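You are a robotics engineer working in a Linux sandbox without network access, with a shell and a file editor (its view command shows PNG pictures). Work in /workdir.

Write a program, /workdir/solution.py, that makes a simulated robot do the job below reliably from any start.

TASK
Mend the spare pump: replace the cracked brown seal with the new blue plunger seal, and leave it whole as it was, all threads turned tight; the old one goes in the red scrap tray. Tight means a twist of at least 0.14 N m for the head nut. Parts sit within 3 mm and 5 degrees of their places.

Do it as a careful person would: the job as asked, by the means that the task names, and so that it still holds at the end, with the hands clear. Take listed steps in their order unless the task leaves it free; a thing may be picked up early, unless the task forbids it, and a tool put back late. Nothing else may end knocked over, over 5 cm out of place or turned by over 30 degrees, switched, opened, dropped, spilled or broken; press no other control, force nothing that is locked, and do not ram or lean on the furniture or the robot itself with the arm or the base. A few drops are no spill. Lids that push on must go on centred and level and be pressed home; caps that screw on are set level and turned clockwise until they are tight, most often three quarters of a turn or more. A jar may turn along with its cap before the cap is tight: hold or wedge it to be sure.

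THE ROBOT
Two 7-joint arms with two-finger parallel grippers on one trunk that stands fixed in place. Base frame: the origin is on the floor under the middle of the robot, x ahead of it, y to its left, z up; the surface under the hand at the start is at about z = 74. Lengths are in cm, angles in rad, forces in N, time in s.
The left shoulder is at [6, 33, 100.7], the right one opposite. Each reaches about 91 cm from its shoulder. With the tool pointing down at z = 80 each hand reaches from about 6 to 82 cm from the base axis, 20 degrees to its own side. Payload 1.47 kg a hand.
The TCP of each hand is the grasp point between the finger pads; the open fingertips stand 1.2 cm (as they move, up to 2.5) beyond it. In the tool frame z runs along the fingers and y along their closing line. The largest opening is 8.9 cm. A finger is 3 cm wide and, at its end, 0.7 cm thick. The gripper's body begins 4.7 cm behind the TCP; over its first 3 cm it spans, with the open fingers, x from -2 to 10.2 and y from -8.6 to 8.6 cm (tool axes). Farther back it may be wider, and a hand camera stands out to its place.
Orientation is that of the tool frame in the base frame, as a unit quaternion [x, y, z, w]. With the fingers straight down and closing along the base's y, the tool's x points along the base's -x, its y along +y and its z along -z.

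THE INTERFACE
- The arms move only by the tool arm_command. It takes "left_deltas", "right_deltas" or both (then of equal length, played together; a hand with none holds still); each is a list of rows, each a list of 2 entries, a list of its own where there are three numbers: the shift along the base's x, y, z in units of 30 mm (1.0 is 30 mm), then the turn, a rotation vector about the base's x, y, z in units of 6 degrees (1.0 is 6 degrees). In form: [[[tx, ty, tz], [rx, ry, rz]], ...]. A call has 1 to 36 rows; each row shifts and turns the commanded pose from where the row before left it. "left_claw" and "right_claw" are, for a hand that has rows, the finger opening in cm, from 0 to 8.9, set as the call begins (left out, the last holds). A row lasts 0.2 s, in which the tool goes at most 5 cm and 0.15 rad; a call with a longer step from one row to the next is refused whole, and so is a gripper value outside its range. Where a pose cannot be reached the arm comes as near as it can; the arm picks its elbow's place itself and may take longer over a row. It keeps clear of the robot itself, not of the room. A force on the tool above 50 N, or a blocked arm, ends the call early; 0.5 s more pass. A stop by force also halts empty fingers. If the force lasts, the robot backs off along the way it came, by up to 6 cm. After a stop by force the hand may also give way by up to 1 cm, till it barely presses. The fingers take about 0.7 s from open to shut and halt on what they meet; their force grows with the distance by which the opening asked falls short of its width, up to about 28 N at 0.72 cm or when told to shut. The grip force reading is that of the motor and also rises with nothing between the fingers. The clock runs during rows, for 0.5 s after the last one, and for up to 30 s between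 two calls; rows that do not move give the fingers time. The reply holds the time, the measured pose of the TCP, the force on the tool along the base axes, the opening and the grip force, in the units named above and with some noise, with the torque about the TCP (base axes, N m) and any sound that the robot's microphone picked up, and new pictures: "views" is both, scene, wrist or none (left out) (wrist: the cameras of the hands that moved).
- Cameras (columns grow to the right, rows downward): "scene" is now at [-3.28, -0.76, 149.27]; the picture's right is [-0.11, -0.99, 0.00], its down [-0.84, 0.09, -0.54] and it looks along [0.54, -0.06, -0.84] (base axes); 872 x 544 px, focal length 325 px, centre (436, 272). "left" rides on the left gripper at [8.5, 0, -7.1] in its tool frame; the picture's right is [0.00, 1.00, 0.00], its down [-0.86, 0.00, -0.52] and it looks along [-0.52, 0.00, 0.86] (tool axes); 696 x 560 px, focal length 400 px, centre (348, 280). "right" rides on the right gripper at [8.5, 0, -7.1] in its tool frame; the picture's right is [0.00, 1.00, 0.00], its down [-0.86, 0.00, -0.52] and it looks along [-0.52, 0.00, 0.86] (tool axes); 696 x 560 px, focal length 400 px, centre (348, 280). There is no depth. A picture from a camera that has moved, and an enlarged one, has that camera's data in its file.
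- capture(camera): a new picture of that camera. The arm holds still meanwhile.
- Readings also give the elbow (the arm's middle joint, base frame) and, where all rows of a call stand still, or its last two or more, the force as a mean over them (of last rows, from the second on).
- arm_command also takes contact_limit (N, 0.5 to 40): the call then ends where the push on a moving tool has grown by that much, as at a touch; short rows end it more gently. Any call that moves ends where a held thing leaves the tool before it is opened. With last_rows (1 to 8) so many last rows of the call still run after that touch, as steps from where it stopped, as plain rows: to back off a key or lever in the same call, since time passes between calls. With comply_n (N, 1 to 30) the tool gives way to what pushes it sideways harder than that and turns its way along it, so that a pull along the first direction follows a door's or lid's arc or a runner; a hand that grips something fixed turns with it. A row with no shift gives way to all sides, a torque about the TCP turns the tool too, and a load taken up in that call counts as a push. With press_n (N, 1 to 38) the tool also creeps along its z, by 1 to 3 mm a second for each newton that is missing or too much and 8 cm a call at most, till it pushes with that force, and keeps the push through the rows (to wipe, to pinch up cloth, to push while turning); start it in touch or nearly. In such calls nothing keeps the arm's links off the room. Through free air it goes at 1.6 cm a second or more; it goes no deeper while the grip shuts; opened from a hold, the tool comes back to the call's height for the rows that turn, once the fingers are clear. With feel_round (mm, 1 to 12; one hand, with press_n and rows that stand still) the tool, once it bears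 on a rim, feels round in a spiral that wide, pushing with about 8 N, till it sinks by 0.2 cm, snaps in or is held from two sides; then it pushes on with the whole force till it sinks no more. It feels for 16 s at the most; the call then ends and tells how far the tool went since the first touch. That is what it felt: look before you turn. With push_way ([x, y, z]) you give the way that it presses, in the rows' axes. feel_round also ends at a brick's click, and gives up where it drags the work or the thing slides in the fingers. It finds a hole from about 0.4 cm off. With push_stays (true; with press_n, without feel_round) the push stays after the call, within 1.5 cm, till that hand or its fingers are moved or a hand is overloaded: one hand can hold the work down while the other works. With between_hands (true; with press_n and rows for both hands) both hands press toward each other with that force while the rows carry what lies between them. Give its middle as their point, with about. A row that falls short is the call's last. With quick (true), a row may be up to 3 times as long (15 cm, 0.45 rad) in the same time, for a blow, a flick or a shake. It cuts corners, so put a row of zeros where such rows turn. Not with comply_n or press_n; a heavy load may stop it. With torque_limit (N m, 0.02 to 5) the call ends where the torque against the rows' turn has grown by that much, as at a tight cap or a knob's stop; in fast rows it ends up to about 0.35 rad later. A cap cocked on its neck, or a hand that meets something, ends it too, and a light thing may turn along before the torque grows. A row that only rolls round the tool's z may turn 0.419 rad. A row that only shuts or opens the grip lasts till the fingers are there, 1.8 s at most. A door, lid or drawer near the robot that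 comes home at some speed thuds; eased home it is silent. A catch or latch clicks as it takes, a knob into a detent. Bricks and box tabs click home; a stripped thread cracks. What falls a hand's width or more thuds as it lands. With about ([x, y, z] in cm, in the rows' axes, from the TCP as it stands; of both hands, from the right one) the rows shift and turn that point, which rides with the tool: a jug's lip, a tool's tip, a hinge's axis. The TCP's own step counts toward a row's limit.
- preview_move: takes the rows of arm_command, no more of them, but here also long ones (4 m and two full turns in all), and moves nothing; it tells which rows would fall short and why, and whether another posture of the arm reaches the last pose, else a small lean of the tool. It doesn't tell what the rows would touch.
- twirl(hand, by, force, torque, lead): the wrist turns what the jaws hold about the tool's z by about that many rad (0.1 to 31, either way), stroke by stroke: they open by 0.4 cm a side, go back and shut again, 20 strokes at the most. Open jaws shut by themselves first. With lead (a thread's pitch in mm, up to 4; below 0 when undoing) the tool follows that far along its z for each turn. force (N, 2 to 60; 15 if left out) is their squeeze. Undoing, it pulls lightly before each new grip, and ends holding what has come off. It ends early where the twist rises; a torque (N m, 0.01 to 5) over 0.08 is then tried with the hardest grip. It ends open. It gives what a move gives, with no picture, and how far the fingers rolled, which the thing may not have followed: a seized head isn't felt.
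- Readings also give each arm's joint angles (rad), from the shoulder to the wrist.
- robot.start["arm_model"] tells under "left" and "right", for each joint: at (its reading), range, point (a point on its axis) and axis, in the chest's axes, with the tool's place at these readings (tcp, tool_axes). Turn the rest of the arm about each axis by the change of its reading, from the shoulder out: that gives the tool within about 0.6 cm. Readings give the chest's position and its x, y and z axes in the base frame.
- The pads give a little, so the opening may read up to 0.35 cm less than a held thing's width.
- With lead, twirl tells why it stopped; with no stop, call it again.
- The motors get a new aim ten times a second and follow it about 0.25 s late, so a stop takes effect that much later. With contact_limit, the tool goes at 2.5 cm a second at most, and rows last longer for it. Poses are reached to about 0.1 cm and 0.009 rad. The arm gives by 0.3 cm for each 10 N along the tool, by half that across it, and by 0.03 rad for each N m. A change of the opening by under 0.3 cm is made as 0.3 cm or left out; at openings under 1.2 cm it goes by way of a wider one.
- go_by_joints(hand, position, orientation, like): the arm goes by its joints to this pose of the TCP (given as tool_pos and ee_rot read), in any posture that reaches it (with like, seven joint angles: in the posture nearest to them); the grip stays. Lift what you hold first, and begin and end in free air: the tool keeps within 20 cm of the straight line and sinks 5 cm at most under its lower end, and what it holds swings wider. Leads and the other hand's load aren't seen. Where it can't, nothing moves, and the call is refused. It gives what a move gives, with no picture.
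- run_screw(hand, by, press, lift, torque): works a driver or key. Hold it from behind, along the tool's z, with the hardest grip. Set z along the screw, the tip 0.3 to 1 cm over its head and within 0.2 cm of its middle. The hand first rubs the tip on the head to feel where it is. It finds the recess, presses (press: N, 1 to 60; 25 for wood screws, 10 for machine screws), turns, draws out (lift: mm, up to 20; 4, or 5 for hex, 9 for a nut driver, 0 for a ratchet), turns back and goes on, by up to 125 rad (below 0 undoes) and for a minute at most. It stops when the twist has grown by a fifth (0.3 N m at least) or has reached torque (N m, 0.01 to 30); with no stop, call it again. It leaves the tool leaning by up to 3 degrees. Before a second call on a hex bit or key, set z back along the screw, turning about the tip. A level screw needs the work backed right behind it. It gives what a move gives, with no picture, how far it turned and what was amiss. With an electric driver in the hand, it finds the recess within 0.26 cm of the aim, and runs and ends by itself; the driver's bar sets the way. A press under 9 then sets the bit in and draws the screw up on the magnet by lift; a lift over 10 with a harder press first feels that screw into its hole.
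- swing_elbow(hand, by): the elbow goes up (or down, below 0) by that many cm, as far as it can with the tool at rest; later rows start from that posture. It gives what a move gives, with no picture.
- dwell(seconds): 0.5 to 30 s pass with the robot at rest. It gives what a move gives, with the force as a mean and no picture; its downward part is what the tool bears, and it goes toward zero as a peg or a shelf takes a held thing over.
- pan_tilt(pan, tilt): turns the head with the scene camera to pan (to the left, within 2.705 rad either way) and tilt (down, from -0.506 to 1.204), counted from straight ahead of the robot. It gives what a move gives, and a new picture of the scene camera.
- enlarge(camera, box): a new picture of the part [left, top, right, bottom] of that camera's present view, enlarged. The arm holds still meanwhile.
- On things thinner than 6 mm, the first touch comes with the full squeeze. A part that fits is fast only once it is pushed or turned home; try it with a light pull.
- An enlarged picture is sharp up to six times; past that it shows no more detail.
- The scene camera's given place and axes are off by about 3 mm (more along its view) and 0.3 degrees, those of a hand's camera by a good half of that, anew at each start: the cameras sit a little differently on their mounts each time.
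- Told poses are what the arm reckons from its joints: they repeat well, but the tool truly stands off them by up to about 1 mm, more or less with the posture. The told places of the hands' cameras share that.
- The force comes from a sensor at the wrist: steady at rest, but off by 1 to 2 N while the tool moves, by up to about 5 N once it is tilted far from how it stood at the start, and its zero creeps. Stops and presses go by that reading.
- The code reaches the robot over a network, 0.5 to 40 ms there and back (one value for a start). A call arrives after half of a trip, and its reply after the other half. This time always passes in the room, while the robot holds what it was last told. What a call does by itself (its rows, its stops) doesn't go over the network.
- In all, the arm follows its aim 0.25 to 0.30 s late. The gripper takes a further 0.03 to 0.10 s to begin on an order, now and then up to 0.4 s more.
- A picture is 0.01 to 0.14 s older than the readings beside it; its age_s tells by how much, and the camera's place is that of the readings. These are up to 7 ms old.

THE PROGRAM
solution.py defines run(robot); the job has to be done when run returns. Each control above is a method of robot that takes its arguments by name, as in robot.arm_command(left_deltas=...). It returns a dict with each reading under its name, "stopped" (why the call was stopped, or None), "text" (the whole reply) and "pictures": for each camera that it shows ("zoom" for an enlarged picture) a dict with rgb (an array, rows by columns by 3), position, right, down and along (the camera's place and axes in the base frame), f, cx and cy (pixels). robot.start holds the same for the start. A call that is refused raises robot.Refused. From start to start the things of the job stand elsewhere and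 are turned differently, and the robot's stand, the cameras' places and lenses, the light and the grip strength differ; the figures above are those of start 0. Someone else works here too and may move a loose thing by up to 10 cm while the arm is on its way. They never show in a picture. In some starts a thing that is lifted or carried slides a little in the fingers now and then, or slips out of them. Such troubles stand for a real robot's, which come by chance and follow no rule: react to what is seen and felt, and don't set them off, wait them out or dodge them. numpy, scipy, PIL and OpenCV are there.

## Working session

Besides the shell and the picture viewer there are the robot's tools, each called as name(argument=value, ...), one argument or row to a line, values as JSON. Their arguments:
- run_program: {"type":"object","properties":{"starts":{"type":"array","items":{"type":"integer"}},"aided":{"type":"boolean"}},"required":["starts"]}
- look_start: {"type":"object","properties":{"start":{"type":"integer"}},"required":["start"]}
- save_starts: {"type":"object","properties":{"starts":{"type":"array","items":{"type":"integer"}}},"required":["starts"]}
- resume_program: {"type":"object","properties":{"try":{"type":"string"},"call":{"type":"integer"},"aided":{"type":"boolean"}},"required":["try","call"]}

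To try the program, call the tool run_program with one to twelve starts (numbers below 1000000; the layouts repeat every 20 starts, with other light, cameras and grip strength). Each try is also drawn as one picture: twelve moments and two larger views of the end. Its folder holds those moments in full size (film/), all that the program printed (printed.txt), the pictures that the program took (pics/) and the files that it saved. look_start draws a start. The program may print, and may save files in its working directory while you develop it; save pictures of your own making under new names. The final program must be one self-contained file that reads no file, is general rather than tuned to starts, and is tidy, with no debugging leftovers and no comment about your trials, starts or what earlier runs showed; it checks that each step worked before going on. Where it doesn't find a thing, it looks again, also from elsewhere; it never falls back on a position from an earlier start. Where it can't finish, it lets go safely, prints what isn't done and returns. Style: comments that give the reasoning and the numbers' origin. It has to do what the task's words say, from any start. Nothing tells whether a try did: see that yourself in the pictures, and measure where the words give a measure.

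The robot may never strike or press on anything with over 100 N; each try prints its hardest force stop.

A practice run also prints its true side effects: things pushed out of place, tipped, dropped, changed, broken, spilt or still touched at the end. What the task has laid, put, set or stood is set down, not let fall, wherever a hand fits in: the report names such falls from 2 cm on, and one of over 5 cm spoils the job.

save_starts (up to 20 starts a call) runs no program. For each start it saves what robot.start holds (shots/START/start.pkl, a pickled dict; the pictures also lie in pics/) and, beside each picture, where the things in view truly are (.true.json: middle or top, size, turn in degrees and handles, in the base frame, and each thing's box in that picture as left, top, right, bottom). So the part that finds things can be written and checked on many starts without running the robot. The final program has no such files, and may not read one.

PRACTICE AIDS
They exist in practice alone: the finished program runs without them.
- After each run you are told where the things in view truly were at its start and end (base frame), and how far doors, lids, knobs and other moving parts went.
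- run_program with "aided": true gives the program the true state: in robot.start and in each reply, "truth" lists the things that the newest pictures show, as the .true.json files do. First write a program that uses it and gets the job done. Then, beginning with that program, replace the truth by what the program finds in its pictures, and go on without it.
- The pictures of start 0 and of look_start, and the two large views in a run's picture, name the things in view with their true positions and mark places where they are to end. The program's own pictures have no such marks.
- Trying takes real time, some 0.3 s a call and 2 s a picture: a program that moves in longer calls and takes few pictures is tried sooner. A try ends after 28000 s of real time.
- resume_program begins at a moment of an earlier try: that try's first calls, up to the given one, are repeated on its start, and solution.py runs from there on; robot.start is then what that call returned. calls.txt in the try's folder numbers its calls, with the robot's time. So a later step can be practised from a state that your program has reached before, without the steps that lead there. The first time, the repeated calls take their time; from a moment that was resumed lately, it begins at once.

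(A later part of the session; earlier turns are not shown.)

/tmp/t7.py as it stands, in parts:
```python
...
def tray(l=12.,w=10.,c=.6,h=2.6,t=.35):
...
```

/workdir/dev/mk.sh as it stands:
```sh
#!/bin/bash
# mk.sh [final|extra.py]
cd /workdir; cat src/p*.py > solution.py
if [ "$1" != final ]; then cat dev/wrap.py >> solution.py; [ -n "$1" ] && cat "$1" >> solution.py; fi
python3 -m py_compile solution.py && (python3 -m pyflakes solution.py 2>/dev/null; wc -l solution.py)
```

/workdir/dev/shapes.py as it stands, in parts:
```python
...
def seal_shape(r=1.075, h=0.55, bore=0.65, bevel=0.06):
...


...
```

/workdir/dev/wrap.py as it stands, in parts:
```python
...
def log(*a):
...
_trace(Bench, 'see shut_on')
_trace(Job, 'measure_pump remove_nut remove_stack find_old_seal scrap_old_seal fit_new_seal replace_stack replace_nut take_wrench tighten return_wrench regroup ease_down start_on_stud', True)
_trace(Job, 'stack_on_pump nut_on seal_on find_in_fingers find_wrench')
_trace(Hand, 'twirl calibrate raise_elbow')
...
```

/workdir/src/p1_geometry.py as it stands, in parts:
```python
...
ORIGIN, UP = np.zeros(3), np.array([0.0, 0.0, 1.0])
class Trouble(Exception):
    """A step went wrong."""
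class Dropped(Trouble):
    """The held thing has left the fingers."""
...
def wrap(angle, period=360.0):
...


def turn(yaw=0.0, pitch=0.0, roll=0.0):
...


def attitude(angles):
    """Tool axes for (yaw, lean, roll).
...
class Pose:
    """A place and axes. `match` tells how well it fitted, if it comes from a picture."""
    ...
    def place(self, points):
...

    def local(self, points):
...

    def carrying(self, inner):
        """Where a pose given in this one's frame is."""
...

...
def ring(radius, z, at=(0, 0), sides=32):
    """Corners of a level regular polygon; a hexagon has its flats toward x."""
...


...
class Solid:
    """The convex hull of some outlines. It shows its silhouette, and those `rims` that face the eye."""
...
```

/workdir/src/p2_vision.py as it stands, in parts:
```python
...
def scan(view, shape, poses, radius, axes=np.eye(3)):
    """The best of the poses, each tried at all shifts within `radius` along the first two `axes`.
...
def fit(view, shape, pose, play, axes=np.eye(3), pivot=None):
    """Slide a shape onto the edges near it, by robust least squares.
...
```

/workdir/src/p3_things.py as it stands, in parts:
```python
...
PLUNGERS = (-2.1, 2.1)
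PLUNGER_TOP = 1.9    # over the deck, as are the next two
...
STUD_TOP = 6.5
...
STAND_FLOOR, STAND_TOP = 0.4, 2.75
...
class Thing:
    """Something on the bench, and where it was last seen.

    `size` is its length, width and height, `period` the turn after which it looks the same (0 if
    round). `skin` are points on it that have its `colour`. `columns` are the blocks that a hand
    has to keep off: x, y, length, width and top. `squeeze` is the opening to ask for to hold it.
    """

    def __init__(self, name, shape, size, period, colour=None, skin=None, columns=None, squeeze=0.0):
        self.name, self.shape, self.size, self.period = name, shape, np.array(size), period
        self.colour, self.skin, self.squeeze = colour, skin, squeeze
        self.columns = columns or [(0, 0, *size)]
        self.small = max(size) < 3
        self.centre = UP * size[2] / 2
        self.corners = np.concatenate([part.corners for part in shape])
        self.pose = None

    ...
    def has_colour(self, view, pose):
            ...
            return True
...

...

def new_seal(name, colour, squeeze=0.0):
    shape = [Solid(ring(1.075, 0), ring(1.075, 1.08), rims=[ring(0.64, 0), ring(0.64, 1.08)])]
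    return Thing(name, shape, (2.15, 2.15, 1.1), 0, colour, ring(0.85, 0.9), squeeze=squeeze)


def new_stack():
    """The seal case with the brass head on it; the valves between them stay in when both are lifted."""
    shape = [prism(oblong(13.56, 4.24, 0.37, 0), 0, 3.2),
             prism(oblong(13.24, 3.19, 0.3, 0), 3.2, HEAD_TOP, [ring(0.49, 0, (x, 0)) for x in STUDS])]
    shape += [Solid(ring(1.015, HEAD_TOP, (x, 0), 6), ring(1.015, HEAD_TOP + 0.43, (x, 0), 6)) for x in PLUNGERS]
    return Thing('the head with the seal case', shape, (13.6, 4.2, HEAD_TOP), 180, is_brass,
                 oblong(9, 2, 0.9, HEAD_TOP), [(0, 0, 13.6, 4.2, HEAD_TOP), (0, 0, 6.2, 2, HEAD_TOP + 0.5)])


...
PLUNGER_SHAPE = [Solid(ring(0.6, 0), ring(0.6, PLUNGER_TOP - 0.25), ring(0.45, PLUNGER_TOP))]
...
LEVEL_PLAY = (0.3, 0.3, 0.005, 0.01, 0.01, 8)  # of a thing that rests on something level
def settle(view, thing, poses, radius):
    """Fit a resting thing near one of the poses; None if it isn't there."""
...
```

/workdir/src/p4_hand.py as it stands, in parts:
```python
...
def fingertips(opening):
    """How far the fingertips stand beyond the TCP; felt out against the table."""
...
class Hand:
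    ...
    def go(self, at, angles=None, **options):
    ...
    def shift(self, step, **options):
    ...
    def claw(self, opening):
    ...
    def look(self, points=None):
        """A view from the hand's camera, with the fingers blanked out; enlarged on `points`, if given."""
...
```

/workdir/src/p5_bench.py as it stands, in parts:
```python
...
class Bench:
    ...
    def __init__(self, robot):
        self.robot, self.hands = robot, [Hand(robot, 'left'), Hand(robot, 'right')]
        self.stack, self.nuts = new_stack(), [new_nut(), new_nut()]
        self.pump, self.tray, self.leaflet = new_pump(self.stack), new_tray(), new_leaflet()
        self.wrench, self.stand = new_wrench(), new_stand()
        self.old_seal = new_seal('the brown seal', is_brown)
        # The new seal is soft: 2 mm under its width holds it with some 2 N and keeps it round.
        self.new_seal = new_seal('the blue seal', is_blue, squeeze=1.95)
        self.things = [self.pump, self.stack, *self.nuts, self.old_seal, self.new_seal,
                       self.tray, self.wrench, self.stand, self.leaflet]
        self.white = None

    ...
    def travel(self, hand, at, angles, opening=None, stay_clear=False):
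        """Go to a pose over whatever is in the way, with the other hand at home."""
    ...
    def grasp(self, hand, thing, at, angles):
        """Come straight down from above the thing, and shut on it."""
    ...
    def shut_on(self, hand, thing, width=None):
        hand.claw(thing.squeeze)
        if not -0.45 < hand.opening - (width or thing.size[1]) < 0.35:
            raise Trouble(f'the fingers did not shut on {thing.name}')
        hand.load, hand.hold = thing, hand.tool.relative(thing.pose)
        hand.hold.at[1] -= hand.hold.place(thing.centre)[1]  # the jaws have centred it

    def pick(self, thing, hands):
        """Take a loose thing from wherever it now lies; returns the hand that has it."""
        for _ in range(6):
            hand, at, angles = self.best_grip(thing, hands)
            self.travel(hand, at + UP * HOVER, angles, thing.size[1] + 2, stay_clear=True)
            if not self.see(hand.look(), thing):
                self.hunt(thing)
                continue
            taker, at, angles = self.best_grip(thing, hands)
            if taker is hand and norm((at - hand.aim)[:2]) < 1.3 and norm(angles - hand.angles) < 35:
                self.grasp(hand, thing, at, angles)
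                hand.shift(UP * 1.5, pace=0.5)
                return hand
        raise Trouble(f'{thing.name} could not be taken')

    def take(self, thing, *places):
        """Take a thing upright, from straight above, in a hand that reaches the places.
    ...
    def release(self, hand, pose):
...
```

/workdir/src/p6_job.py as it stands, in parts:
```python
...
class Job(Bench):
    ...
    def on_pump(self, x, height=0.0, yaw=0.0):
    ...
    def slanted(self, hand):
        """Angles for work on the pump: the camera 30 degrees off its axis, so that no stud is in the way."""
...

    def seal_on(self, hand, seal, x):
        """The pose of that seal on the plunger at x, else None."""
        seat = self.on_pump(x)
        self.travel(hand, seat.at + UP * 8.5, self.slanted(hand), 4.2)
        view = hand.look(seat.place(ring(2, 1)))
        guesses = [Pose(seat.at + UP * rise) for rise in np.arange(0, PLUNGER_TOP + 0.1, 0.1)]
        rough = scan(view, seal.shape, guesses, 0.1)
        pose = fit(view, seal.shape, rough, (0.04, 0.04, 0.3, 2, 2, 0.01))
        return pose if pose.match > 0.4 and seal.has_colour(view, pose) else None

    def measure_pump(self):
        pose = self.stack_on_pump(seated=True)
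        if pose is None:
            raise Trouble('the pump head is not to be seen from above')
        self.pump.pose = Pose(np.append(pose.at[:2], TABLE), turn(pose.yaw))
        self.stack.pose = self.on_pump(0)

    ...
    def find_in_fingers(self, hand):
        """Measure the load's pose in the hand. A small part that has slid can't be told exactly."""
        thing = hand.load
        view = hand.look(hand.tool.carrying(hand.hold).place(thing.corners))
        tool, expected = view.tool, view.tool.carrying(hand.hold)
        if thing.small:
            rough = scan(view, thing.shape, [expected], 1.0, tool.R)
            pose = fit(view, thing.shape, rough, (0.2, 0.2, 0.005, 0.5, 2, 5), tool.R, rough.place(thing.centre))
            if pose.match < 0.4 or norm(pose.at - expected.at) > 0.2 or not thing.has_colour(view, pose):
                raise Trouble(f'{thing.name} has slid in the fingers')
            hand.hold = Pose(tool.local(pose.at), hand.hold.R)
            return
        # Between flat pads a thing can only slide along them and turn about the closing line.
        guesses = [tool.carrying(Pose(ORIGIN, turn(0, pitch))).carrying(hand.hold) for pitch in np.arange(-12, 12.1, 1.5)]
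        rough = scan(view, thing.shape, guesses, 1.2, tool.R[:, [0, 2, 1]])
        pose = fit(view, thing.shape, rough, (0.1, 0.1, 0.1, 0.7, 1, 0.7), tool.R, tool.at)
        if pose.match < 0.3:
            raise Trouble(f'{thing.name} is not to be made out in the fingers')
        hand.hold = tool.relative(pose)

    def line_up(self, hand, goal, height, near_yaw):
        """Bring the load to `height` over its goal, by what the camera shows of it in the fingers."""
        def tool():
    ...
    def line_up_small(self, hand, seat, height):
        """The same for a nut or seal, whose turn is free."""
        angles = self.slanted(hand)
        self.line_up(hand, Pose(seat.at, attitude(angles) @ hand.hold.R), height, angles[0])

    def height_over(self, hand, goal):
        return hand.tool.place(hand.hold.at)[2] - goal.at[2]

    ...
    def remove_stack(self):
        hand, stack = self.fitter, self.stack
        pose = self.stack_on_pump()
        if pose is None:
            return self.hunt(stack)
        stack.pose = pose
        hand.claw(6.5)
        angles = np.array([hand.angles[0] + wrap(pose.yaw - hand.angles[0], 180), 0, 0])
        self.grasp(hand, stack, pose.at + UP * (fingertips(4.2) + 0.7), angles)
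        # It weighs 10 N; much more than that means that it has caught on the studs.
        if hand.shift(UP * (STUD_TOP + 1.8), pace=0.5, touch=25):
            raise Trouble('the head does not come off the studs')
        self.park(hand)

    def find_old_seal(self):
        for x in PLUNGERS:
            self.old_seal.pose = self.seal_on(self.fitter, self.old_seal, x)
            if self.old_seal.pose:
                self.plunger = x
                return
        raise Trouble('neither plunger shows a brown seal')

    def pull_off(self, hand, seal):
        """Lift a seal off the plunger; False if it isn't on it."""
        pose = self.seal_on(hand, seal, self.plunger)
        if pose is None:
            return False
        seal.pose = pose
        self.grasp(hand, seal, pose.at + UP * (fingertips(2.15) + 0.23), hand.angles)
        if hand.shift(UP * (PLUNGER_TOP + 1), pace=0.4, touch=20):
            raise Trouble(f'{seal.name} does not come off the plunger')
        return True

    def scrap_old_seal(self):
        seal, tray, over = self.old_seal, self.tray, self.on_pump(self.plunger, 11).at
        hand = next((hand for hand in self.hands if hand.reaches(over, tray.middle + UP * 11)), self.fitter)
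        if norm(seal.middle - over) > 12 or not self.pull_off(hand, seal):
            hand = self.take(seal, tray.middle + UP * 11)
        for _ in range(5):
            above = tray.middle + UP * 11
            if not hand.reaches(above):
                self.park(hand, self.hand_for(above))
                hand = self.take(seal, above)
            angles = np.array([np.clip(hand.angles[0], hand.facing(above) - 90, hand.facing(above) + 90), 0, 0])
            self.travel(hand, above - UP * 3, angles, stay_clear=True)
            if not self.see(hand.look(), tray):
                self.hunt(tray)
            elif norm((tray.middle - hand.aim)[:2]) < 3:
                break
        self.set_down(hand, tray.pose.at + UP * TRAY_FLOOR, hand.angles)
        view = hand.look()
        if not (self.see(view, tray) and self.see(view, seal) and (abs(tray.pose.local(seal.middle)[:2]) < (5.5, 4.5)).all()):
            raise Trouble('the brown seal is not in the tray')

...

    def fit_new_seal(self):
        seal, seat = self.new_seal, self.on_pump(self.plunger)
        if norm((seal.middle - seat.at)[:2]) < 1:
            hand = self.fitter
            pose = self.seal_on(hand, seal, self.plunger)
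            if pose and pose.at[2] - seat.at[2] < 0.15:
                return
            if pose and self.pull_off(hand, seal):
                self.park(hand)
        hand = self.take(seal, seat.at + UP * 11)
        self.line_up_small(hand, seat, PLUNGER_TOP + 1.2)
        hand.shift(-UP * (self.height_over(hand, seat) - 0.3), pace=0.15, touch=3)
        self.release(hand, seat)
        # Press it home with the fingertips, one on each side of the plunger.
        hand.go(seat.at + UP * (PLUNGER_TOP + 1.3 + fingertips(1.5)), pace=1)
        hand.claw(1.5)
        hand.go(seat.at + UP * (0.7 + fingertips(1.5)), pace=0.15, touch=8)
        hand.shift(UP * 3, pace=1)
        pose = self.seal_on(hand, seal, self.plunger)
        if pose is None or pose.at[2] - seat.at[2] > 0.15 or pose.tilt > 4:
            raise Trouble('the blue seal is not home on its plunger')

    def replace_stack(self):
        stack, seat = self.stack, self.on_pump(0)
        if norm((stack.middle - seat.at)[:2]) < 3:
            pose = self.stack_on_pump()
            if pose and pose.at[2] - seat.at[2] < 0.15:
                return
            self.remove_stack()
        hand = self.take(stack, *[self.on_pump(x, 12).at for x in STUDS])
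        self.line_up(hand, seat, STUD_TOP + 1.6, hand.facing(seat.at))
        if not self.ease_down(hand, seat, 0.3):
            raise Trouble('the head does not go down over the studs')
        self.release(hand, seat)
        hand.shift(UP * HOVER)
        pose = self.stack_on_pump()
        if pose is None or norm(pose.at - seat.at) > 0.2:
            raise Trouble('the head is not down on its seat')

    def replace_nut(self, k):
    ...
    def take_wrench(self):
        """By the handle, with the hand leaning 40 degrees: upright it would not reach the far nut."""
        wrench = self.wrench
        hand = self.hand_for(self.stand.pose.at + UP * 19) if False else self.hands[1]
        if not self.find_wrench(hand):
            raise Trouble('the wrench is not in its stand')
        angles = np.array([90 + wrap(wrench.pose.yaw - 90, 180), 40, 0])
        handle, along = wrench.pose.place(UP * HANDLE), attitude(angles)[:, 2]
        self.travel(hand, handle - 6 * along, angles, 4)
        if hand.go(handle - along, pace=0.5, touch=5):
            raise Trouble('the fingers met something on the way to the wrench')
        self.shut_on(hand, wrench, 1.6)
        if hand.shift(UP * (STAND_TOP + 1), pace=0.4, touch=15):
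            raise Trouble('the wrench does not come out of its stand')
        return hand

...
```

View /tmp/a.png

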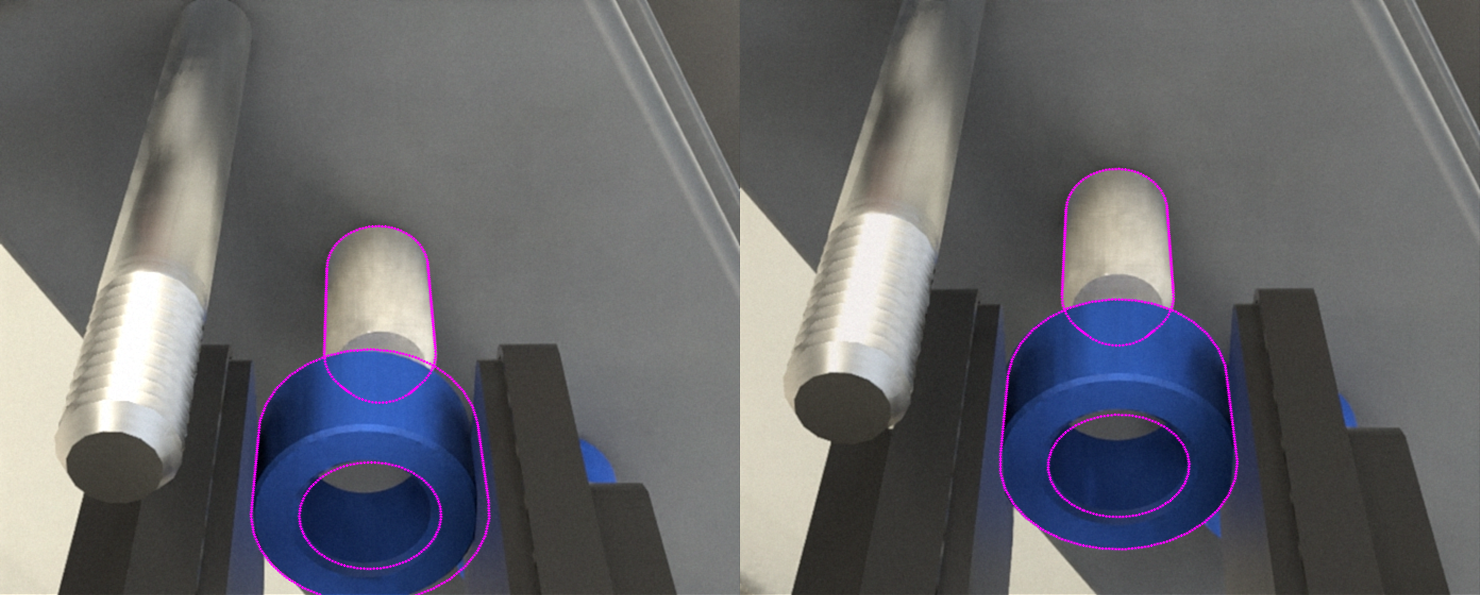

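```bash
cd /workdir; python3 - <<'E'
def sub(f,a,b,c=1):
    s=open(f).read(); assert s.count(a)>=1,(f,a); open(f,'w').write(s.replace(a,b))
def between(f,a,b,new):
    s=open(f).read(); i=s.index(a); j=s.index(b,i); open(f,'w').write(s[:i]+new+s[j:])
open('/workdir/dev/ed.py','w').write('''
F={k:'/workdir/src/'+v for k,v in dict(g='p1_geometry.py',v='p2_vision.py',t='p3_things.py',h='p4_hand.py',b='p5_bench.py',j='p6_job.py').items()}; F['w']='/workdir/dev/wrap.py'
def sub(f,a,b):
    f=F[f]; s=open(f).read(); assert s.count(a)>=1,(f,a); open(f,'w').write(s.replace(a,b))
def between(f,a,b,new):
    f=F[f]; s=open(f).read(); i=s.index(a); j=s.index(b,i+1) if b else len(s); open(f,'w').write(s[:i]+new+s[j:])
''')
exec(open('/workdir/dev/ed.py').read())
between('t','def new_seal','def new_stack','''def seal_shape(stretch=(1, 1, 1)):
    return [Solid(ring(1.08, 0) * stretch, ring(1.08, 1.08) * stretch, rims=[ring(0.64, z) * stretch for z in (0, 1.08)])]


def new_seal(name, colour):
    return Thing(name, seal_shape(), (2.15, 2.15, 1.1), 0, colour, ring(0.85, 0.9))


''')
sub('t',"columns=None, squeeze=0.0):","columns=None):")
sub('t',"self.colour, self.skin, self.squeeze = colour, skin, squeeze","self.colour, self.skin = colour, skin\n        self.squeeze, self.held_shape = 0.0, shape  # the opening to ask for to hold it, and its shape then")
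sub('t'," `squeeze` is the opening to ask for to hold it.","")
between('b',"        # The new seal is soft","        self.things =","""        self.new_seal = new_seal('the blue seal', is_blue)
        # The new seal is soft: 2 mm under its width holds it with some 2 N and leaves it nearly round.
        self.new_seal.squeeze, self.new_seal.held_shape = 1.92, seal_shape((1.03, 0.92, 1))
""")
sub('b',"""        hand.claw(thing.squeeze)
        if not -0.45""","""        hand.claw(thing.squeeze)
        if not -0.45""")
sub('b',"""                hand.shift(UP * 1.5, pace=0.5)
                return hand
""","""                self.lift(hand, 1.5)
                return hand
""")
sub('b',"    def pick(self","""    def lift(self, hand, height, limit=20):
        \"\"\"Raise the load straight up. A light grip reads the same with nothing in it, so that is looked at.\"\"\"
        thing = hand.load
        if hand.shift(UP * height, pace=0.5, touch=limit):
            raise Trouble(f'{thing.name} has caught on something')
        if thing.squeeze and not thing.has_colour(hand.look(), hand.tool.carrying(hand.hold)):
            raise Dropped(f'{thing.name} is not in the fingers')

    def pick(self""")
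between('j',"    def seal_on(","    def measure_pump","""    def plunger_view(self, hand, x):
        seat = self.on_pump(x)
        self.travel(hand, seat.at + UP * 8.5, self.slanted(hand), 4.2)
        return hand.look(seat.place(ring(2, 1)))

    def seal_on(self, view, seal, x):
        \"\"\"The pose of that seal if it sits on the plunger at x, else None.\"\"\"
        pose = settle(view, seal, [self.on_pump(x)], 0.3)
        return pose if pose and norm(pose.at - self.on_pump(x).at) < 0.35 else None

""")
between('j',"        if thing.small:\n            rough = scan","        # Between flat","""        if thing.small:
            upright = attitude(ORIGIN) @ turn(thing.period / 2)
            rough = scan(view, thing.held_shape, [Pose(expected.at, tool.R @ upright)], 1.0, tool.R)
            pose = fit(view, thing.held_shape, rough, (0.2, 0.2, 0.005, 0.5, 2, 2), tool.R, rough.place(thing.centre))
            if pose.match < 0.35 or norm(pose.at - expected.at) > 0.2 or not thing.has_colour(view, pose):
                raise Trouble(f'{thing.name} has slid in the fingers')
            hand.hold = Pose(tool.local(pose.at) * [1, 0, 1], upright)
            return
""")
sub('j',"""        angles = self.slanted(hand)
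        self.line_up(hand, Pose(seat.at, attitude(angles) @ hand.hold.R), height, angles[0])
""","""        angles = self.slanted(hand)
        self.travel(hand, seat.at + UP * height - attitude(angles) @ hand.hold.at, angles)
        self.find_in_fingers(hand)
        hand.go(seat.at + UP * height, tip=hand.hold.at)
""")
sub('j',"""        if hand.shift(UP * (STUD_TOP + 1.8), pace=0.5, touch=25):
            raise Trouble('the head does not come off the studs')
""","""        self.lift(hand, STUD_TOP + 1.8, 25)
""")
sub('j',"""        if hand.shift(UP * (STAND_TOP + 1), pace=0.4, touch=15):
            raise Trouble('the wrench does not come out of its stand')
""","""        self.lift(hand, STAND_TOP + 1)
""")
sub('j',"self.seal_on(self.fitter, self.old_seal, x)","self.seal_on(self.plunger_view(self.fitter, x), self.old_seal, x)")
sub('j',"        for x in PLUNGERS:\n            self.old","        for x in PLUNGERS[::-1]:\n            self.old")
between('j',"    def pull_off","    def scrap_old","""    def pull_off(self, hand, seal, pose):
        \"\"\"From the place where `plunger_view` leaves the hand.\"\"\"
        seal.pose = pose
        self.grasp(hand, seal, pose.at + UP * (fingertips(2.15) + 0.23), hand.angles)
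        self.lift(hand, PLUNGER_TOP + 1)

""")
sub('j',"""        if norm(seal.middle - over) > 12 or not self.pull_off(hand, seal):
            hand = self.take(seal, tray.middle + UP * 11)
""","""        pose = norm((seal.middle - over)[:2]) < 3 and self.seal_on(self.plunger_view(hand, self.plunger), seal, self.plunger)
        if pose:
            self.pull_off(hand, seal, pose)
        else:
            hand = self.take(seal, tray.middle + UP * 11)
""")
between('j',"    def fit_new_seal","    def replace_stack","""    def fit_new_seal(self):
        hand, seal, seat = self.fitter, self.new_seal, self.on_pump(self.plunger)
        view = norm((seal.middle - seat.at)[:2]) < 3 and self.plunger_view(hand, self.plunger)
        if not (view and any(seal.has_colour(view, Pose(seat.at + UP * rise)) for rise in (0, 1.3))):
            hand = self.take(seal, seat.at + UP * 11)
            self.slip_over_plunger(hand, seat)
        # Press it home with a fingertip on each side of the plunger, and feel how high it stands.
        hand.go(seat.at + UP * (PLUNGER_TOP + 1.4 + fingertips(1.5)), pace=1)
        hand.claw(1.5)
        hand.go(seat.at + UP * (0.7 + fingertips(1.5)), pace=0.15, touch=8)
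        proud = hand.tool.at[2] - fingertips(1.5) - seat.at[2] - seal.size[2]
        hand.shift(UP * 3, pace=1)
        pose = self.seal_on(self.plunger_view(hand, self.plunger), seal, self.plunger)
        if proud > 0.25:
            # It is cocked on the plunger's end, and wedges there: it has to come off, in a firm grip.
            light, seal.squeeze = seal.squeeze, 1.72
            try:
                self.pull_off(hand, seal, Pose(seat.at + UP * max(0, proud - 0.3)))
            finally:
                seal.squeeze = light
        if proud > 0.25 or pose is None:
            raise Trouble('the blue seal is not home on its plunger')
        seal.pose = pose

    def slip_over_plunger(self, hand, seat):
        \"\"\"The bore leaves 0.5 mm all round, so the plunger is measured in the same view as the seal.\"\"\"
        self.line_up_small(hand, seat, PLUNGER_TOP + 1.6)
        view = hand.look(seat.place(ring(1.5, 1)))
        plunger = fit(view, PLUNGER_SHAPE, scan(view, PLUNGER_SHAPE, [seat], 0.3), LEVEL_PLAY)
        if plunger.match < 0.35:
            raise Trouble('the bare plunger is not to be seen')
        hand.go(plunger.at + UP * (PLUNGER_TOP + 0.4), tip=hand.hold.at, pace=0.4)
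        # The rubber drags on the way with up to 5 N.
        hand.shift(-UP * (self.height_over(hand, seat) - 0.05), pace=0.15, touch=11)
        if self.height_over(hand, seat) > 0.8:
            raise Trouble('the blue seal does not go over the plunger')
        self.release(hand, seat)

""")
sub('w',"'stack_on_pump nut_on seal_on","'stack_on_pump nut_on seal_on")
sub('w',"ease_down start_on_stud","ease_down start_on_stud slip_over_plunger")
E
echo "RESUME=('023_start3',7)" > /tmp/x.py; dev/mk.sh /tmp/x.py
cat > dev/lg.sh <<'E'
#!/bin/bash
# lg.sh run [pattern to drop]
d=$(ls -d /workdir/runs/$1* | tail -1); grep -v -E "raise_elbow|> park|> set_down|> take |> pick|${2:-XXXX}" $d/log.txt | sed 's/  */ /g; s/-> None//' | cut -c1-${W:-170}
E
```

```text
1513 solution.py
```

resume_program(
  try="023_start3",
  call=112,
  aided=true,
)

```text
start 3: the program ran to its end; ended at 1167 s after 390 calls; force stops 0; side effects: pump wrench is still touched; picture: runs/026_start3/film.png
truly, at the start (base frame, cm): blue plunger seal middle [50.8, 8.1, 74.5], turned 165.0 degrees; seal case middle [61.5, 15.0, 83.4], turned -90.0 degrees; brass pump head middle [61.5, 15.0, 86.2], turned -90.0 degrees; head nut middle [61.5, 20.6, 87.8], turned -90.0 degrees; head nut middle [61.5, 9.4, 87.8], turned -90.0 degrees; red scrap tray top [46.0, -21.0, 74.4], turned -90.0 degrees; tee socket wrench middle [62.0, -18.0, 79.5], turned -90.0 degrees; red scrap tray middle [46.0, -21.0, 75.3], turned -90.0 degrees
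truly, at the end (base frame, cm): seal case middle [61.5, 14.9, 83.4], turned -90.0 degrees; brass pump head middle [61.5, 14.9, 86.2], turned -90.0 degrees; head nut middle [61.5, 20.6, 87.8], turned 67.0 degrees; head nut middle [61.5, 9.4, 87.8], turned -115.0 degrees; cracked brown seal middle [46.2, -20.9, 74.9], turned -90.0 degrees; red scrap tray top [46.0, -21.1, 74.4], turned -90.0 degrees; tee socket wrench middle [23.5, -42.5, 105.9], turned 120.0 degrees
Stopped, as the wrench does not go into its stand. Not done: putting the wrench back.
```

```bash
cd /workdir; dev/lg.sh 026 | head -150
```

```text
 0 == step 7 call 112
 0 > fit_new_seal
 465 see v2 blue -> True P[50.83 8.07 74. ] y-1.0 t0.0 m0.83 ERR [ 0.03 -0.03 0.05] yaw 0 tilt 0
 470 . L to [50.83 8.07 76.75] is [50.88 8.12 76.68] [14. 0. 0.1] F [0.7 0.4 0.2] tw -0.01 
 472 shut_on L blue  hold P[ 0.07 -0. 2.72] y-164.9 t0.1 m0.83 open 1.93 ERR [ 0.02 0.01 -0.05] yaw 0 tilt 0
 473 . L to [50.84 8.08 78.24] is [50.87 8.13 78.23] [14.1 0. 0.1] F [0.1 0.4 0.1] tw -0.02 
 473 > slip_over_plunger L P[61.55 12.74 81.8 ] y-90.0 t0.0 m0.00
 479 find_in_fingers L  hold P[0.17 0. 2.72] y180.0 t0.0 m0.00 open 1.93 ERR [ 0.01 -0.13 0.03] yaw -0 tilt 0
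 481 . L to [61.55 12.74 85.3 ] is [61.63 12.79 85.3 ] [60. -0. -0.1] F [-0.1 0.4 0.4] tw -0.02 
 482 . L to [61.57 12.85 84.1 ] is [61.58 12.87 84.04] [60. -0. -0.2] F [0. 0.6 0.5] tw -0.02 
 485 STOP arm_command stopped in row 8 (left hand): the held thing left the tool; the commanded pose is now the measured one
 485 . L to [61.65 13.01 84.62] is [61.63 13.03 85.83] [60. -0.1 -0.2] F [-0.7 0.6 0.3] tw -0.02 
 485 !! slip_over_plunger Dropped('the blue seal slipped out of the fingers')
 485 > regroup the blue seal slipped out of the fingers
 485 > fit_new_seal
 496 . L to [61.55 12.74 85.02] is [61.55 12.72 86.75] [60. -0. -0.1] F [0.5 0.7 0. ] tw -0.03 TOUCH
 502 seal_on v7 blue 2.10  
 506 . L to [61.55 12.74 85.58] is [61.53 12.75 85.57] [60. -0. -0.1] F [0.7 0.6 0.2] tw -0.01 
 507 shut_on L blue  hold P[0. 0. 2.75] y-120.0 t0.1 m0.00 open 1.75 ERR [ 0.03 -0.15 1.08] yaw -0 tilt 0
 509 . L to [61.54 12.74 88.48] is [61.59 12.73 88.47] [60. -0.1 -0.1] F [0.2 0.9 0. ] tw -0.02 
 509 !! fit_new_seal Dropped('the blue seal is not in the fingers')
 509 > regroup the blue seal is not in the fingers
 509 > fit_new_seal
 521 . L to [61.55 12.74 85.02] is [61.57 12.71 85.4 ] [60. 0.2 0. ] F [-1.3 1.5 5.2] tw -0.01 
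 528 seal_on v10 blue 2.10  
 528 !! fit_new_seal Trouble('the blue seal is not home on its plunger')
 528 > regroup the blue seal is not home on its plunger
 530 > fit_new_seal
 540 . L to [61.55 12.74 85.02] is [61.58 12.75 85.41] [60. -0.1 -0. ] F [-1.2 1.8 5.3] tw -0.01 
 547 seal_on v12 blue 2.10 -> P[61.51 12.78 81.8 ] y-88.0 t0.0 m0.45 
 547 == step 8 call 204
 547 > replace_stack
 553 see v13 case -> True P[61.58 38.84 74. ] y-44.0 t0.0 m0.83 ERR [ 0.08 -0.06 -0. ] yaw -0 tilt 0
 559 . L to [61.58 38.84 77.09] is [61.59 38.9 77.21] [136. 0. 0.1] F [0.6 0.3 0. ] tw -0.01 
 560 shut_on L case  hold P[ 0.03 -0.01 3.21] y-0.0 t0.3 m0.83 open 4.20 ERR [ 0.11 -0.02 -0. ] yaw -0 tilt 0
 562 . L to [61.58 38.85 78.71] is [61.59 38.87 78.66] [136. 0. 0.1] F [ 0.7 0.5 -10.6] tw -0.01 
 565 find_in_fingers L  hold P[ 0.02 -0.07 3.24] y0.1 t1.6 m0.70 open 4.20 ERR [ 0.08 -0.02 -0.03] yaw 0 tilt 0
 567 > ease_down L P[61.55 14.84 81.8 ] y-90.0 t0.0 m0.00 0.30
 574 . L to [61.53 14.84 84.85] is [61.55 14.87 85.01] [90.1 0.2 0.9] F [ 0.6 0.1 -8. ] tw -0.06 TOUCH
 580 stack_on_pump -> P[61.59 14.8 81.77] y-89.8 t0.7 m0.84 
 580 == step 9 call 230
 580 > replace_nut 1
 585 see v16 nut -> True P[52.56 29.71 74. ] y-3.8 t0.0 m0.84 ERR [ 0.06 -0.09 -0. ] yaw 0 tilt 0
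 590 . L to [52.56 29.71 76.75] is [52.57 29.73 76.68] [86.2 -0. -0. ] F [0.8 0.6 0.7] tw -0.01 
 591 shut_on L nut  hold P[0.05 0. 2.78] y-90.0 t0.1 m0.84 open 1.29 ERR [-0.03 -0.09 -0. ] yaw 0 tilt 0
 592 . L to [52.56 29.71 78.24] is [52.55 29.76 78.31] [86.2 -0. -0. ] F [ 1.1 0.3 -0.2] tw -0.02 
 596 find_in_fingers L  hold P[ 0.01 -0. 2.77] y150.0 t0.0 m0.00 open 1.29 ERR [ 0.01 -0.08 -0.03] yaw 0 tilt 0
 598 . L to [61.55 9.24 89.9 ] is [61.6 9.25 89.87] [60. 0. -0.] F [1. 0.4 0.5] tw -0.02 
 598 > start_on_stud L P[61.55 9.24 87. ] y-90.0 t0.0 m0.00
 603 . L to [61.57 9.25 90.25] is [61.54 9.28 91.14] [60.1 0.1 -0. ] F [0.1 1. 1. ] tw -0.01 TOUCH
 608 . L to [61.64 9.29 90.23] is [61.68 9.3 91.23] [60.1 0.1 -0. ] F [0.5 0.5 0.9] tw -0.01 TOUCH
 614 . L to [61.56 9.34 90.2 ] is [61.48 9.31 90.55] [60.1 0.1 -0. ] F [0.9 0.5 0.7] tw -0.03 TOUCH
 682 twirl -> 
 757 twirl -> the twist at the wrist rose to the torque asked for 
 763 nut_on 1 -> P[61.54 9.29 87.03] y25.2 t0.0 m0.93 
 763 == step 10 call 265
 763 > replace_nut 0
 770 see v19 nut -> True P[61.66 29.78 74. ] y-3.8 t0.0 m0.94 ERR [ 0.06 -0.12 -0. ] yaw 0 tilt 0
 775 . L to [61.66 29.78 76.75] is [61.66 29.79 76.81] [266.2 0. -0.1] F [0.5 0.1 0.6] tw -0.02 
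 776 shut_on L nut  hold P[-0. 0. 2.8] y90.2 t0.4 m0.94 open 1.29 ERR [ 0.05 -0.12 -0. ] yaw 0 tilt 0
 778 . L to [61.66 29.78 78.26] is [61.62 29.79 78.32] [266.2 0.1 -0.1] F [ 0.6 0.3 -0.1] tw -0.02 
 785 find_in_fingers L  hold P[ 0.12 -0. 2.8 ] y150.0 t0.0 m0.00 open 1.29 ERR [-0.02 -0.08 0.04] yaw -0 tilt 0
 787 . L to [61.55 20.44 89.9 ] is [61.58 20.53 89.94] [60. -0. -0.] F [ 0.9 0.2 -0.1] tw -0.02 
 787 > start_on_stud L P[61.55 20.44 87. ] y-90.0 t0.0 m0.00
 792 . L to [61.62 20.57 90.22] is [61.66 20.65 91.16] [59.9 -0. -0.1] F [0.5 0.6 0.8] tw -0.01 TOUCH
 796 . L to [61.71 20.61 90.28] is [61.75 20.64 91.19] [59.9 -0. -0.1] F [0.8 0. 0.5] tw -0.02 TOUCH
 802 . L to [61.61 20.66 90.25] is [61.57 20.65 90.54] [59.9 -0. -0.1] F [-0.7 0.2 1.4] tw -0.01 TOUCH
 870 twirl -> 
 945 twirl -> the twist at the wrist rose to the torque asked for 
 951 nut_on 0 -> P[61.56 20.54 86.96] y20.1 t0.0 m0.90 
 951 == step 11 call 298
 951 > tighten 1
 951 > take_wrench
 960 find_wrench R -> True P[ 62.31 -17.91 74. ] y90.1 t0.0 m0.75 P[ 62.27 -17.92 74.14] y90.1 t0.0 m0.50
 969 . R to [ 62.27 -18.56 84.41] is [ 62.23 -18.56 84.44] [90.1 40. 0.1] F [ 2.5 0.3 -1.7] tw 0.23 
 970 shut_on R wrench 1.60  hold P[ 6.13 -0.03 8.34] y179.9 t39.9 m0.50 open 1.61 ERR [ 0.08 0.08 -0.31] yaw 0 tilt 1
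 972 . R to [ 62.26 -18.56 88.16] is [ 62.22 -18.63 88.23] [90.1 39.9 0.1] F [ 2.4 0.7 -2.5] tw 0.20 
 977 find_in_fingers R  hold P[6.08 0.07 8.11] y-179.8 t40.2 m0.45 open 1.61 ERR [ 0.05 0.04 -0.14] yaw -0 tilt 1
 982 . R to [61.55 9.24 89.1 ] is [61.5 9.24 89.12] [85.8 40.3 -0.7] F [ 2.1 0.1 -2.8] tw 0.21 
 986 . R to [61.55 9.24 87. ] is [61.52 9.29 87.04] [85.8 40.3 -0.7] F [ 2.6 2.5 -1.7] tw 0.24 
 987 . R to [61.54 9.25 87.01] is [61.46 9.26 86.99] [81.8 40.3 -0.7] F [ 2.1 2. -3.8] tw 0.23 
 988 . R to [61.54 9.25 87.01] is [61.48 9.29 87. ] [77.8 40.3 -0.7] F [ 2.7 3. -2.4] tw 0.37 
 989 . R to [61.54 9.25 87.01] is [61.48 9.27 87. ] [73.9 40.2 -0.7] F [ 2.2 2.4 -1.8] tw 0.42 
 990 . R to [61.54 9.25 87.01] is [61.46 9.29 86.98] [69.9 40.1 -0.7] F [ 0.9 2.7 -1.4] tw 0.45 
 992 . R to [61.54 9.25 87.01] is [61.44 9.3 86.97] [66. 40.1 -0.6] F [ 1.5 3.9 -1.9] tw 0.51 
 993 . R to [61.54 9.25 87.01] is [61.48 9.32 86.99] [62. 40.1 -0.6] F [ 2.2 3.5 -2.7] tw 0.47 
 994 . R to [61.54 9.25 87.01] is [61.47 9.32 86.99] [58.1 40. -0.6] F [ 2.2 4.1 -2.7] tw 0.54 
 995 . R to [61.54 9.25 87.01] is [61.51 9.3 87. ] [62. 40.1 -0.6] F [ 0.7 1.5 -1.3] tw 0.20 
 998 . R to [ 61.26 8.76 100.42] is [ 61.28 8.63 100.43] [62. 40.1 -0.6] F [ 1.7 -0.2 -2.4] tw 0.14 
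 998 == step 12 call 331
 998 > tighten 0
 999 find_in_fingers R  hold P[5.97 0.1 8.2 ] y-179.6 t38.8 m0.50 open 1.61 ERR [ 0.06 0.05 -0.05] yaw -0 tilt 1
 1004 . R to [61.55 20.44 89.1 ] is [61.55 20.53 89.13] [81. 38.9 -1.1] F [ 2.3 -0.1 -2.4] tw 0.21 
 1008 . R to [61.55 20.44 87. ] is [61.51 20.57 86.99] [80.9 38.9 -1. ] F [ 2. 0.9 -2.5] tw 0.23 
 1009 . R to [61.54 20.46 87. ] is [61.51 20.58 87.04] [76.9 38.9 -1. ] F [ 0.6 0.9 -2.2] tw 0.20 
 1010 . R to [61.54 20.46 87. ] is [61.52 20.6 87.05] [72.9 39. -1. ] F [ 1.2 1.6 -1.5] tw 0.36 
 1012 . R to [61.54 20.46 87. ] is [61.51 20.59 87.05] [69. 39. -1.] F [ 1. 2.5 -1.4] tw 0.42 
 1013 . R to [61.54 20.46 87. ] is [61.51 20.58 87.04] [65. 39. -1.] F [-0.1 2.5 -1.3] tw 0.48 
 1014 . R to [61.54 20.46 87. ] is [61.49 20.52 87.02] [61.2 39. -1. ] F [ 0.8 4.1 -0.7] tw 0.58 
 1015 . R to [61.54 20.46 87. ] is [61.55 20.54 87. ] [64.3 39. -0.9] F [ 0.3 2.2 -1.6] tw 0.20 
 1018 . R to [ 61.29 20. 100.43] is [ 61.34 19.92 100.41] [64.4 39. -0.9] F [ 2.2 -0.4 -2.2] tw 0.19 
 1018 == step 13 call 347
 1018 > return_wrench
 1022 find_in_fingers R  hold P[5.89 0.1 8.46] y-178.3 t38.8 m0.49 open 1.61 ERR [ 0.02 0.15 -0.16] yaw -2 tilt 0
 1024 > ease_down R P[ 62.31 -17.91 74.4 ] y90.1 t0.0 m0.00 0.50
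 1028 . R to [ 62.2 -18.65 84.47] is [ 62.22 -18.63 86.89] [92.6 38.8 -1.7] F [ 2. -0.1 -1.6] tw 0.17 TOUCH
 1031 . R to [ 62.17 -18.65 84.48] is [ 62.14 -18.67 86.88] [92.7 38.7 -1.9] F [ 2.3 0.4 -1.2] tw 0.23 TOUCH
 1034 . R to [ 62.15 -18.66 84.48] is [ 62.14 -18.67 86.88] [92.7 38.7 -1.9] F [ 1.8 0.3 -1. ] tw 0.18 TOUCH
 1038 . R to [ 62.12 -18.67 84.48] is [ 62.15 -18.67 86.87] [92.7 38.7 -1.9] F [ 2. 0.4 -1.2] tw 0.18 TOUCH
 1041 . R to [ 62.1 -18.67 84.48] is [ 62.07 -18.66 86.9 ] [92.8 38.6 -2. ] F [ 1.8 -0.1 -1.2] tw 0.17 TOUCH
 1045 . R to [ 62.06 -18.68 84.48] is [ 62.08 -18.66 86.9 ] [92.8 38.6 -2. ] F [ 2. 0. -1.8] tw 0.20 TOUCH
 1048 . R to [ 62.04 -18.67 84.48] is [ 62.01 -18.66 86.87] [92.8 38.6 -2. ] F [ 2.1 0.3 -1.5] tw 0.20 TOUCH
 1052 . R to [ 62. -18.66 84.48] is [ 62.02 -18.64 86.86] [92.8 38.6 -2. ] F [ 2. 0.4 -1.6] tw 0.18 TOUCH
 1054 !! return_wrench Trouble('the wrench does not go into its stand')
 1054 > regroup the wrench does not go into its stand
 1054 > return_wrench
 1056 find_in_fingers R  hold P[6.26 0.09 8.56] y-177.2 t41.8 m0.45 open 1.61 ERR [ 0.09 0.25 -0.52] yaw -1 tilt 1
 1059 > ease_down R P[ 62.31 -17.91 74.4 ] y90.1 t0.0 m0.00 0.50
 1063 . R to [ 62.16 -18.98 84.73] is [ 62.14 -18.96 86.84] [93.5 41.9 -1.8] F [ 2.3 0.4 -1.1] tw 0.24 TOUCH
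 1066 . R to [ 62.13 -18.96 84.75] is [ 62.15 -18.96 86.84] [93.4 42. -1.8] F [ 2.2 0.3 -1. ] tw 0.24 TOUCH
 1070 . R to [ 62.1 -18.96 84.75] is [ 62.09 -18.97 86.83] [93.4 42. -1.7] F [ 2.7 0. -1.7] tw 0.28 TOUCH
 1073 . R to [ 62.08 -18.97 84.75] is [ 62.11 -18.98 86.83] [93.4 42. -1.7] F [ 2.1 0.1 -1.4] tw 0.21 TOUCH
 1076 . R to [ 62.05 -18.97 84.75] is [ 62.03 -18.98 86.81] [93.4 42. -1.7] F [ 2.3 0.1 -1.8] tw 0.22 TOUCH
 1080 . R to [ 62.01 -18.98 84.75] is [ 61.94 -18.99 86.81] [93.4 42. -1.7] F [ 2.2 0.1 -2.1] tw 0.21 TOUCH
 1083 . R to [ 61.94 -18.98 84.75] is [ 61.95 -18.99 86.81] [93.4 42. -1.7] F [ 2.5 0.4 -1.7] tw 0.22 TOUCH
 1086 . R to [ 61.91 -18.98 84.75] is [ 61.91 -18.94 86.78] [93.4 42. -1.6] F [ 2.1 0.3 -2.9] tw 0.21 TOUCH
 1089 !! return_wrench Trouble('the wrench does not go into its stand')
 1089 > regroup the wrench does not go into its stand
 1089 > return_wrench
 1091 find_in_fingers R  hold P[6.17 0.05 8.52] y-177.1 t41.4 m0.42 open 1.61 ERR [ 0.05 0.3 -0.39] yaw -2 tilt 3
 1094 > ease_down R P[ 62.31 -17.91 74.4 ] y90.1 t0.0 m0.00 0.50
 1097 . R to [ 62.15 -18.96 84.67] is [ 62.14 -18.92 86.86] [93.4 41.5 -1.6] F [ 1.9 0.4 -1.7] tw 0.19 TOUCH
 1101 . R to [ 62.11 -18.95 84.75] is [ 62.07 -18.95 86.83] [93.4 41.5 -1.6] F [ 2.2 0.5 -2.1] tw 0.21 TOUCH
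 1104 . R to [ 62.06 -18.95 84.76] is [ 62.07 -18.95 86.83] [93.4 41.5 -1.6] F [ 1.9 0.3 -1.2] tw 0.20 TOUCH
 1108 . R to [ 62.04 -18.96 84.74] is [ 62.08 -18.93 86.82] [93.4 41.5 -1.6] F [ 2.3 0.2 -1.8] tw 0.23 TOUCH
 1111 . R to [ 62.01 -18.97 84.75] is [ 61.98 -19. 86.81] [93.4 41.5 -1.6] F [ 1.9 0.4 -1. ] tw 0.19 TOUCH
 1115 . R to [ 61.96 -18.98 84.67] is [ 61.93 -18.99 86.81] [93.4 41.5 -1.6] F [ 2.5 0.6 -1.9] tw 0.20 TOUCH
 1118 . R to [ 61.93 -18.97 84.67] is [ 61.94 -18.98 86.81] [93.4 41.5 -1.6] F [ 2.3 0.5 -1.7] tw 0.22 TOUCH
 1121 . R to [ 61.92 -18.96 84.67] is [ 61.94 -18.97 86.81] [93.4 41.5 -1.6] F [ 2.6 0.3 -1.9] tw 0.23 TOUCH
 1124 !! return_wrench Trouble('the wrench does not go into its stand')
 1124 > regroup the wrench does not go into its stand
 1124 > return_wrench
 1126 find_in_fingers R  hold P[6.05 0.05 8.47] y-176.7 t41.1 m0.49 open 1.61 ERR [ 0.06 0.42 -0.3 ] yaw -2 tilt 1
 1129 > ease_down R P[ 62.31 -17.91 74.4 ] y90.1 t0.0 m0.00 0.50
 1132 . R to [ 62.12 -18.97 84.55] is [ 62.09 -18.9 86.8 ] [93.8 41.4 -2. ] F [ 2. 0.1 -1.7] tw 0.18 TOUCH
 1136 . R to [ 62.08 -18.94 84.54] is [ 62.1 -18.93 86.8 ] [93.8 41.4 -2.1] F [ 1.9 0. -1.8] tw 0.19 TOUCH
 1139 . R to [ 62.04 -18.94 84.55] is [ 62.05 -18.92 86.77] [93.8 41.5 -2.2] F [ 1.9 0.2 -1.8] tw 0.19 TOUCH
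 1142 . R to [ 62.01 -18.94 84.54] is [ 62. -18.93 86.77] [93.8 41.5 -2.2] F [ 1.8 0.6 -1.3] tw 0.17 TOUCH
 1146 . R to [ 61.98 -18.92 84.54] is [ 62.01 -18.91 86.76] [93.8 41.5 -2.3] F [ 2.2 0.8 -1.5] tw 0.20 TOUCH
 1149 . R to [ 61.97 -18.88 84.55] is [ 61.95 -18.86 86.77] [93.9 41.5 -2.3] F [ 1.8 1.1 -1.4] tw 0.18 TOUCH
```

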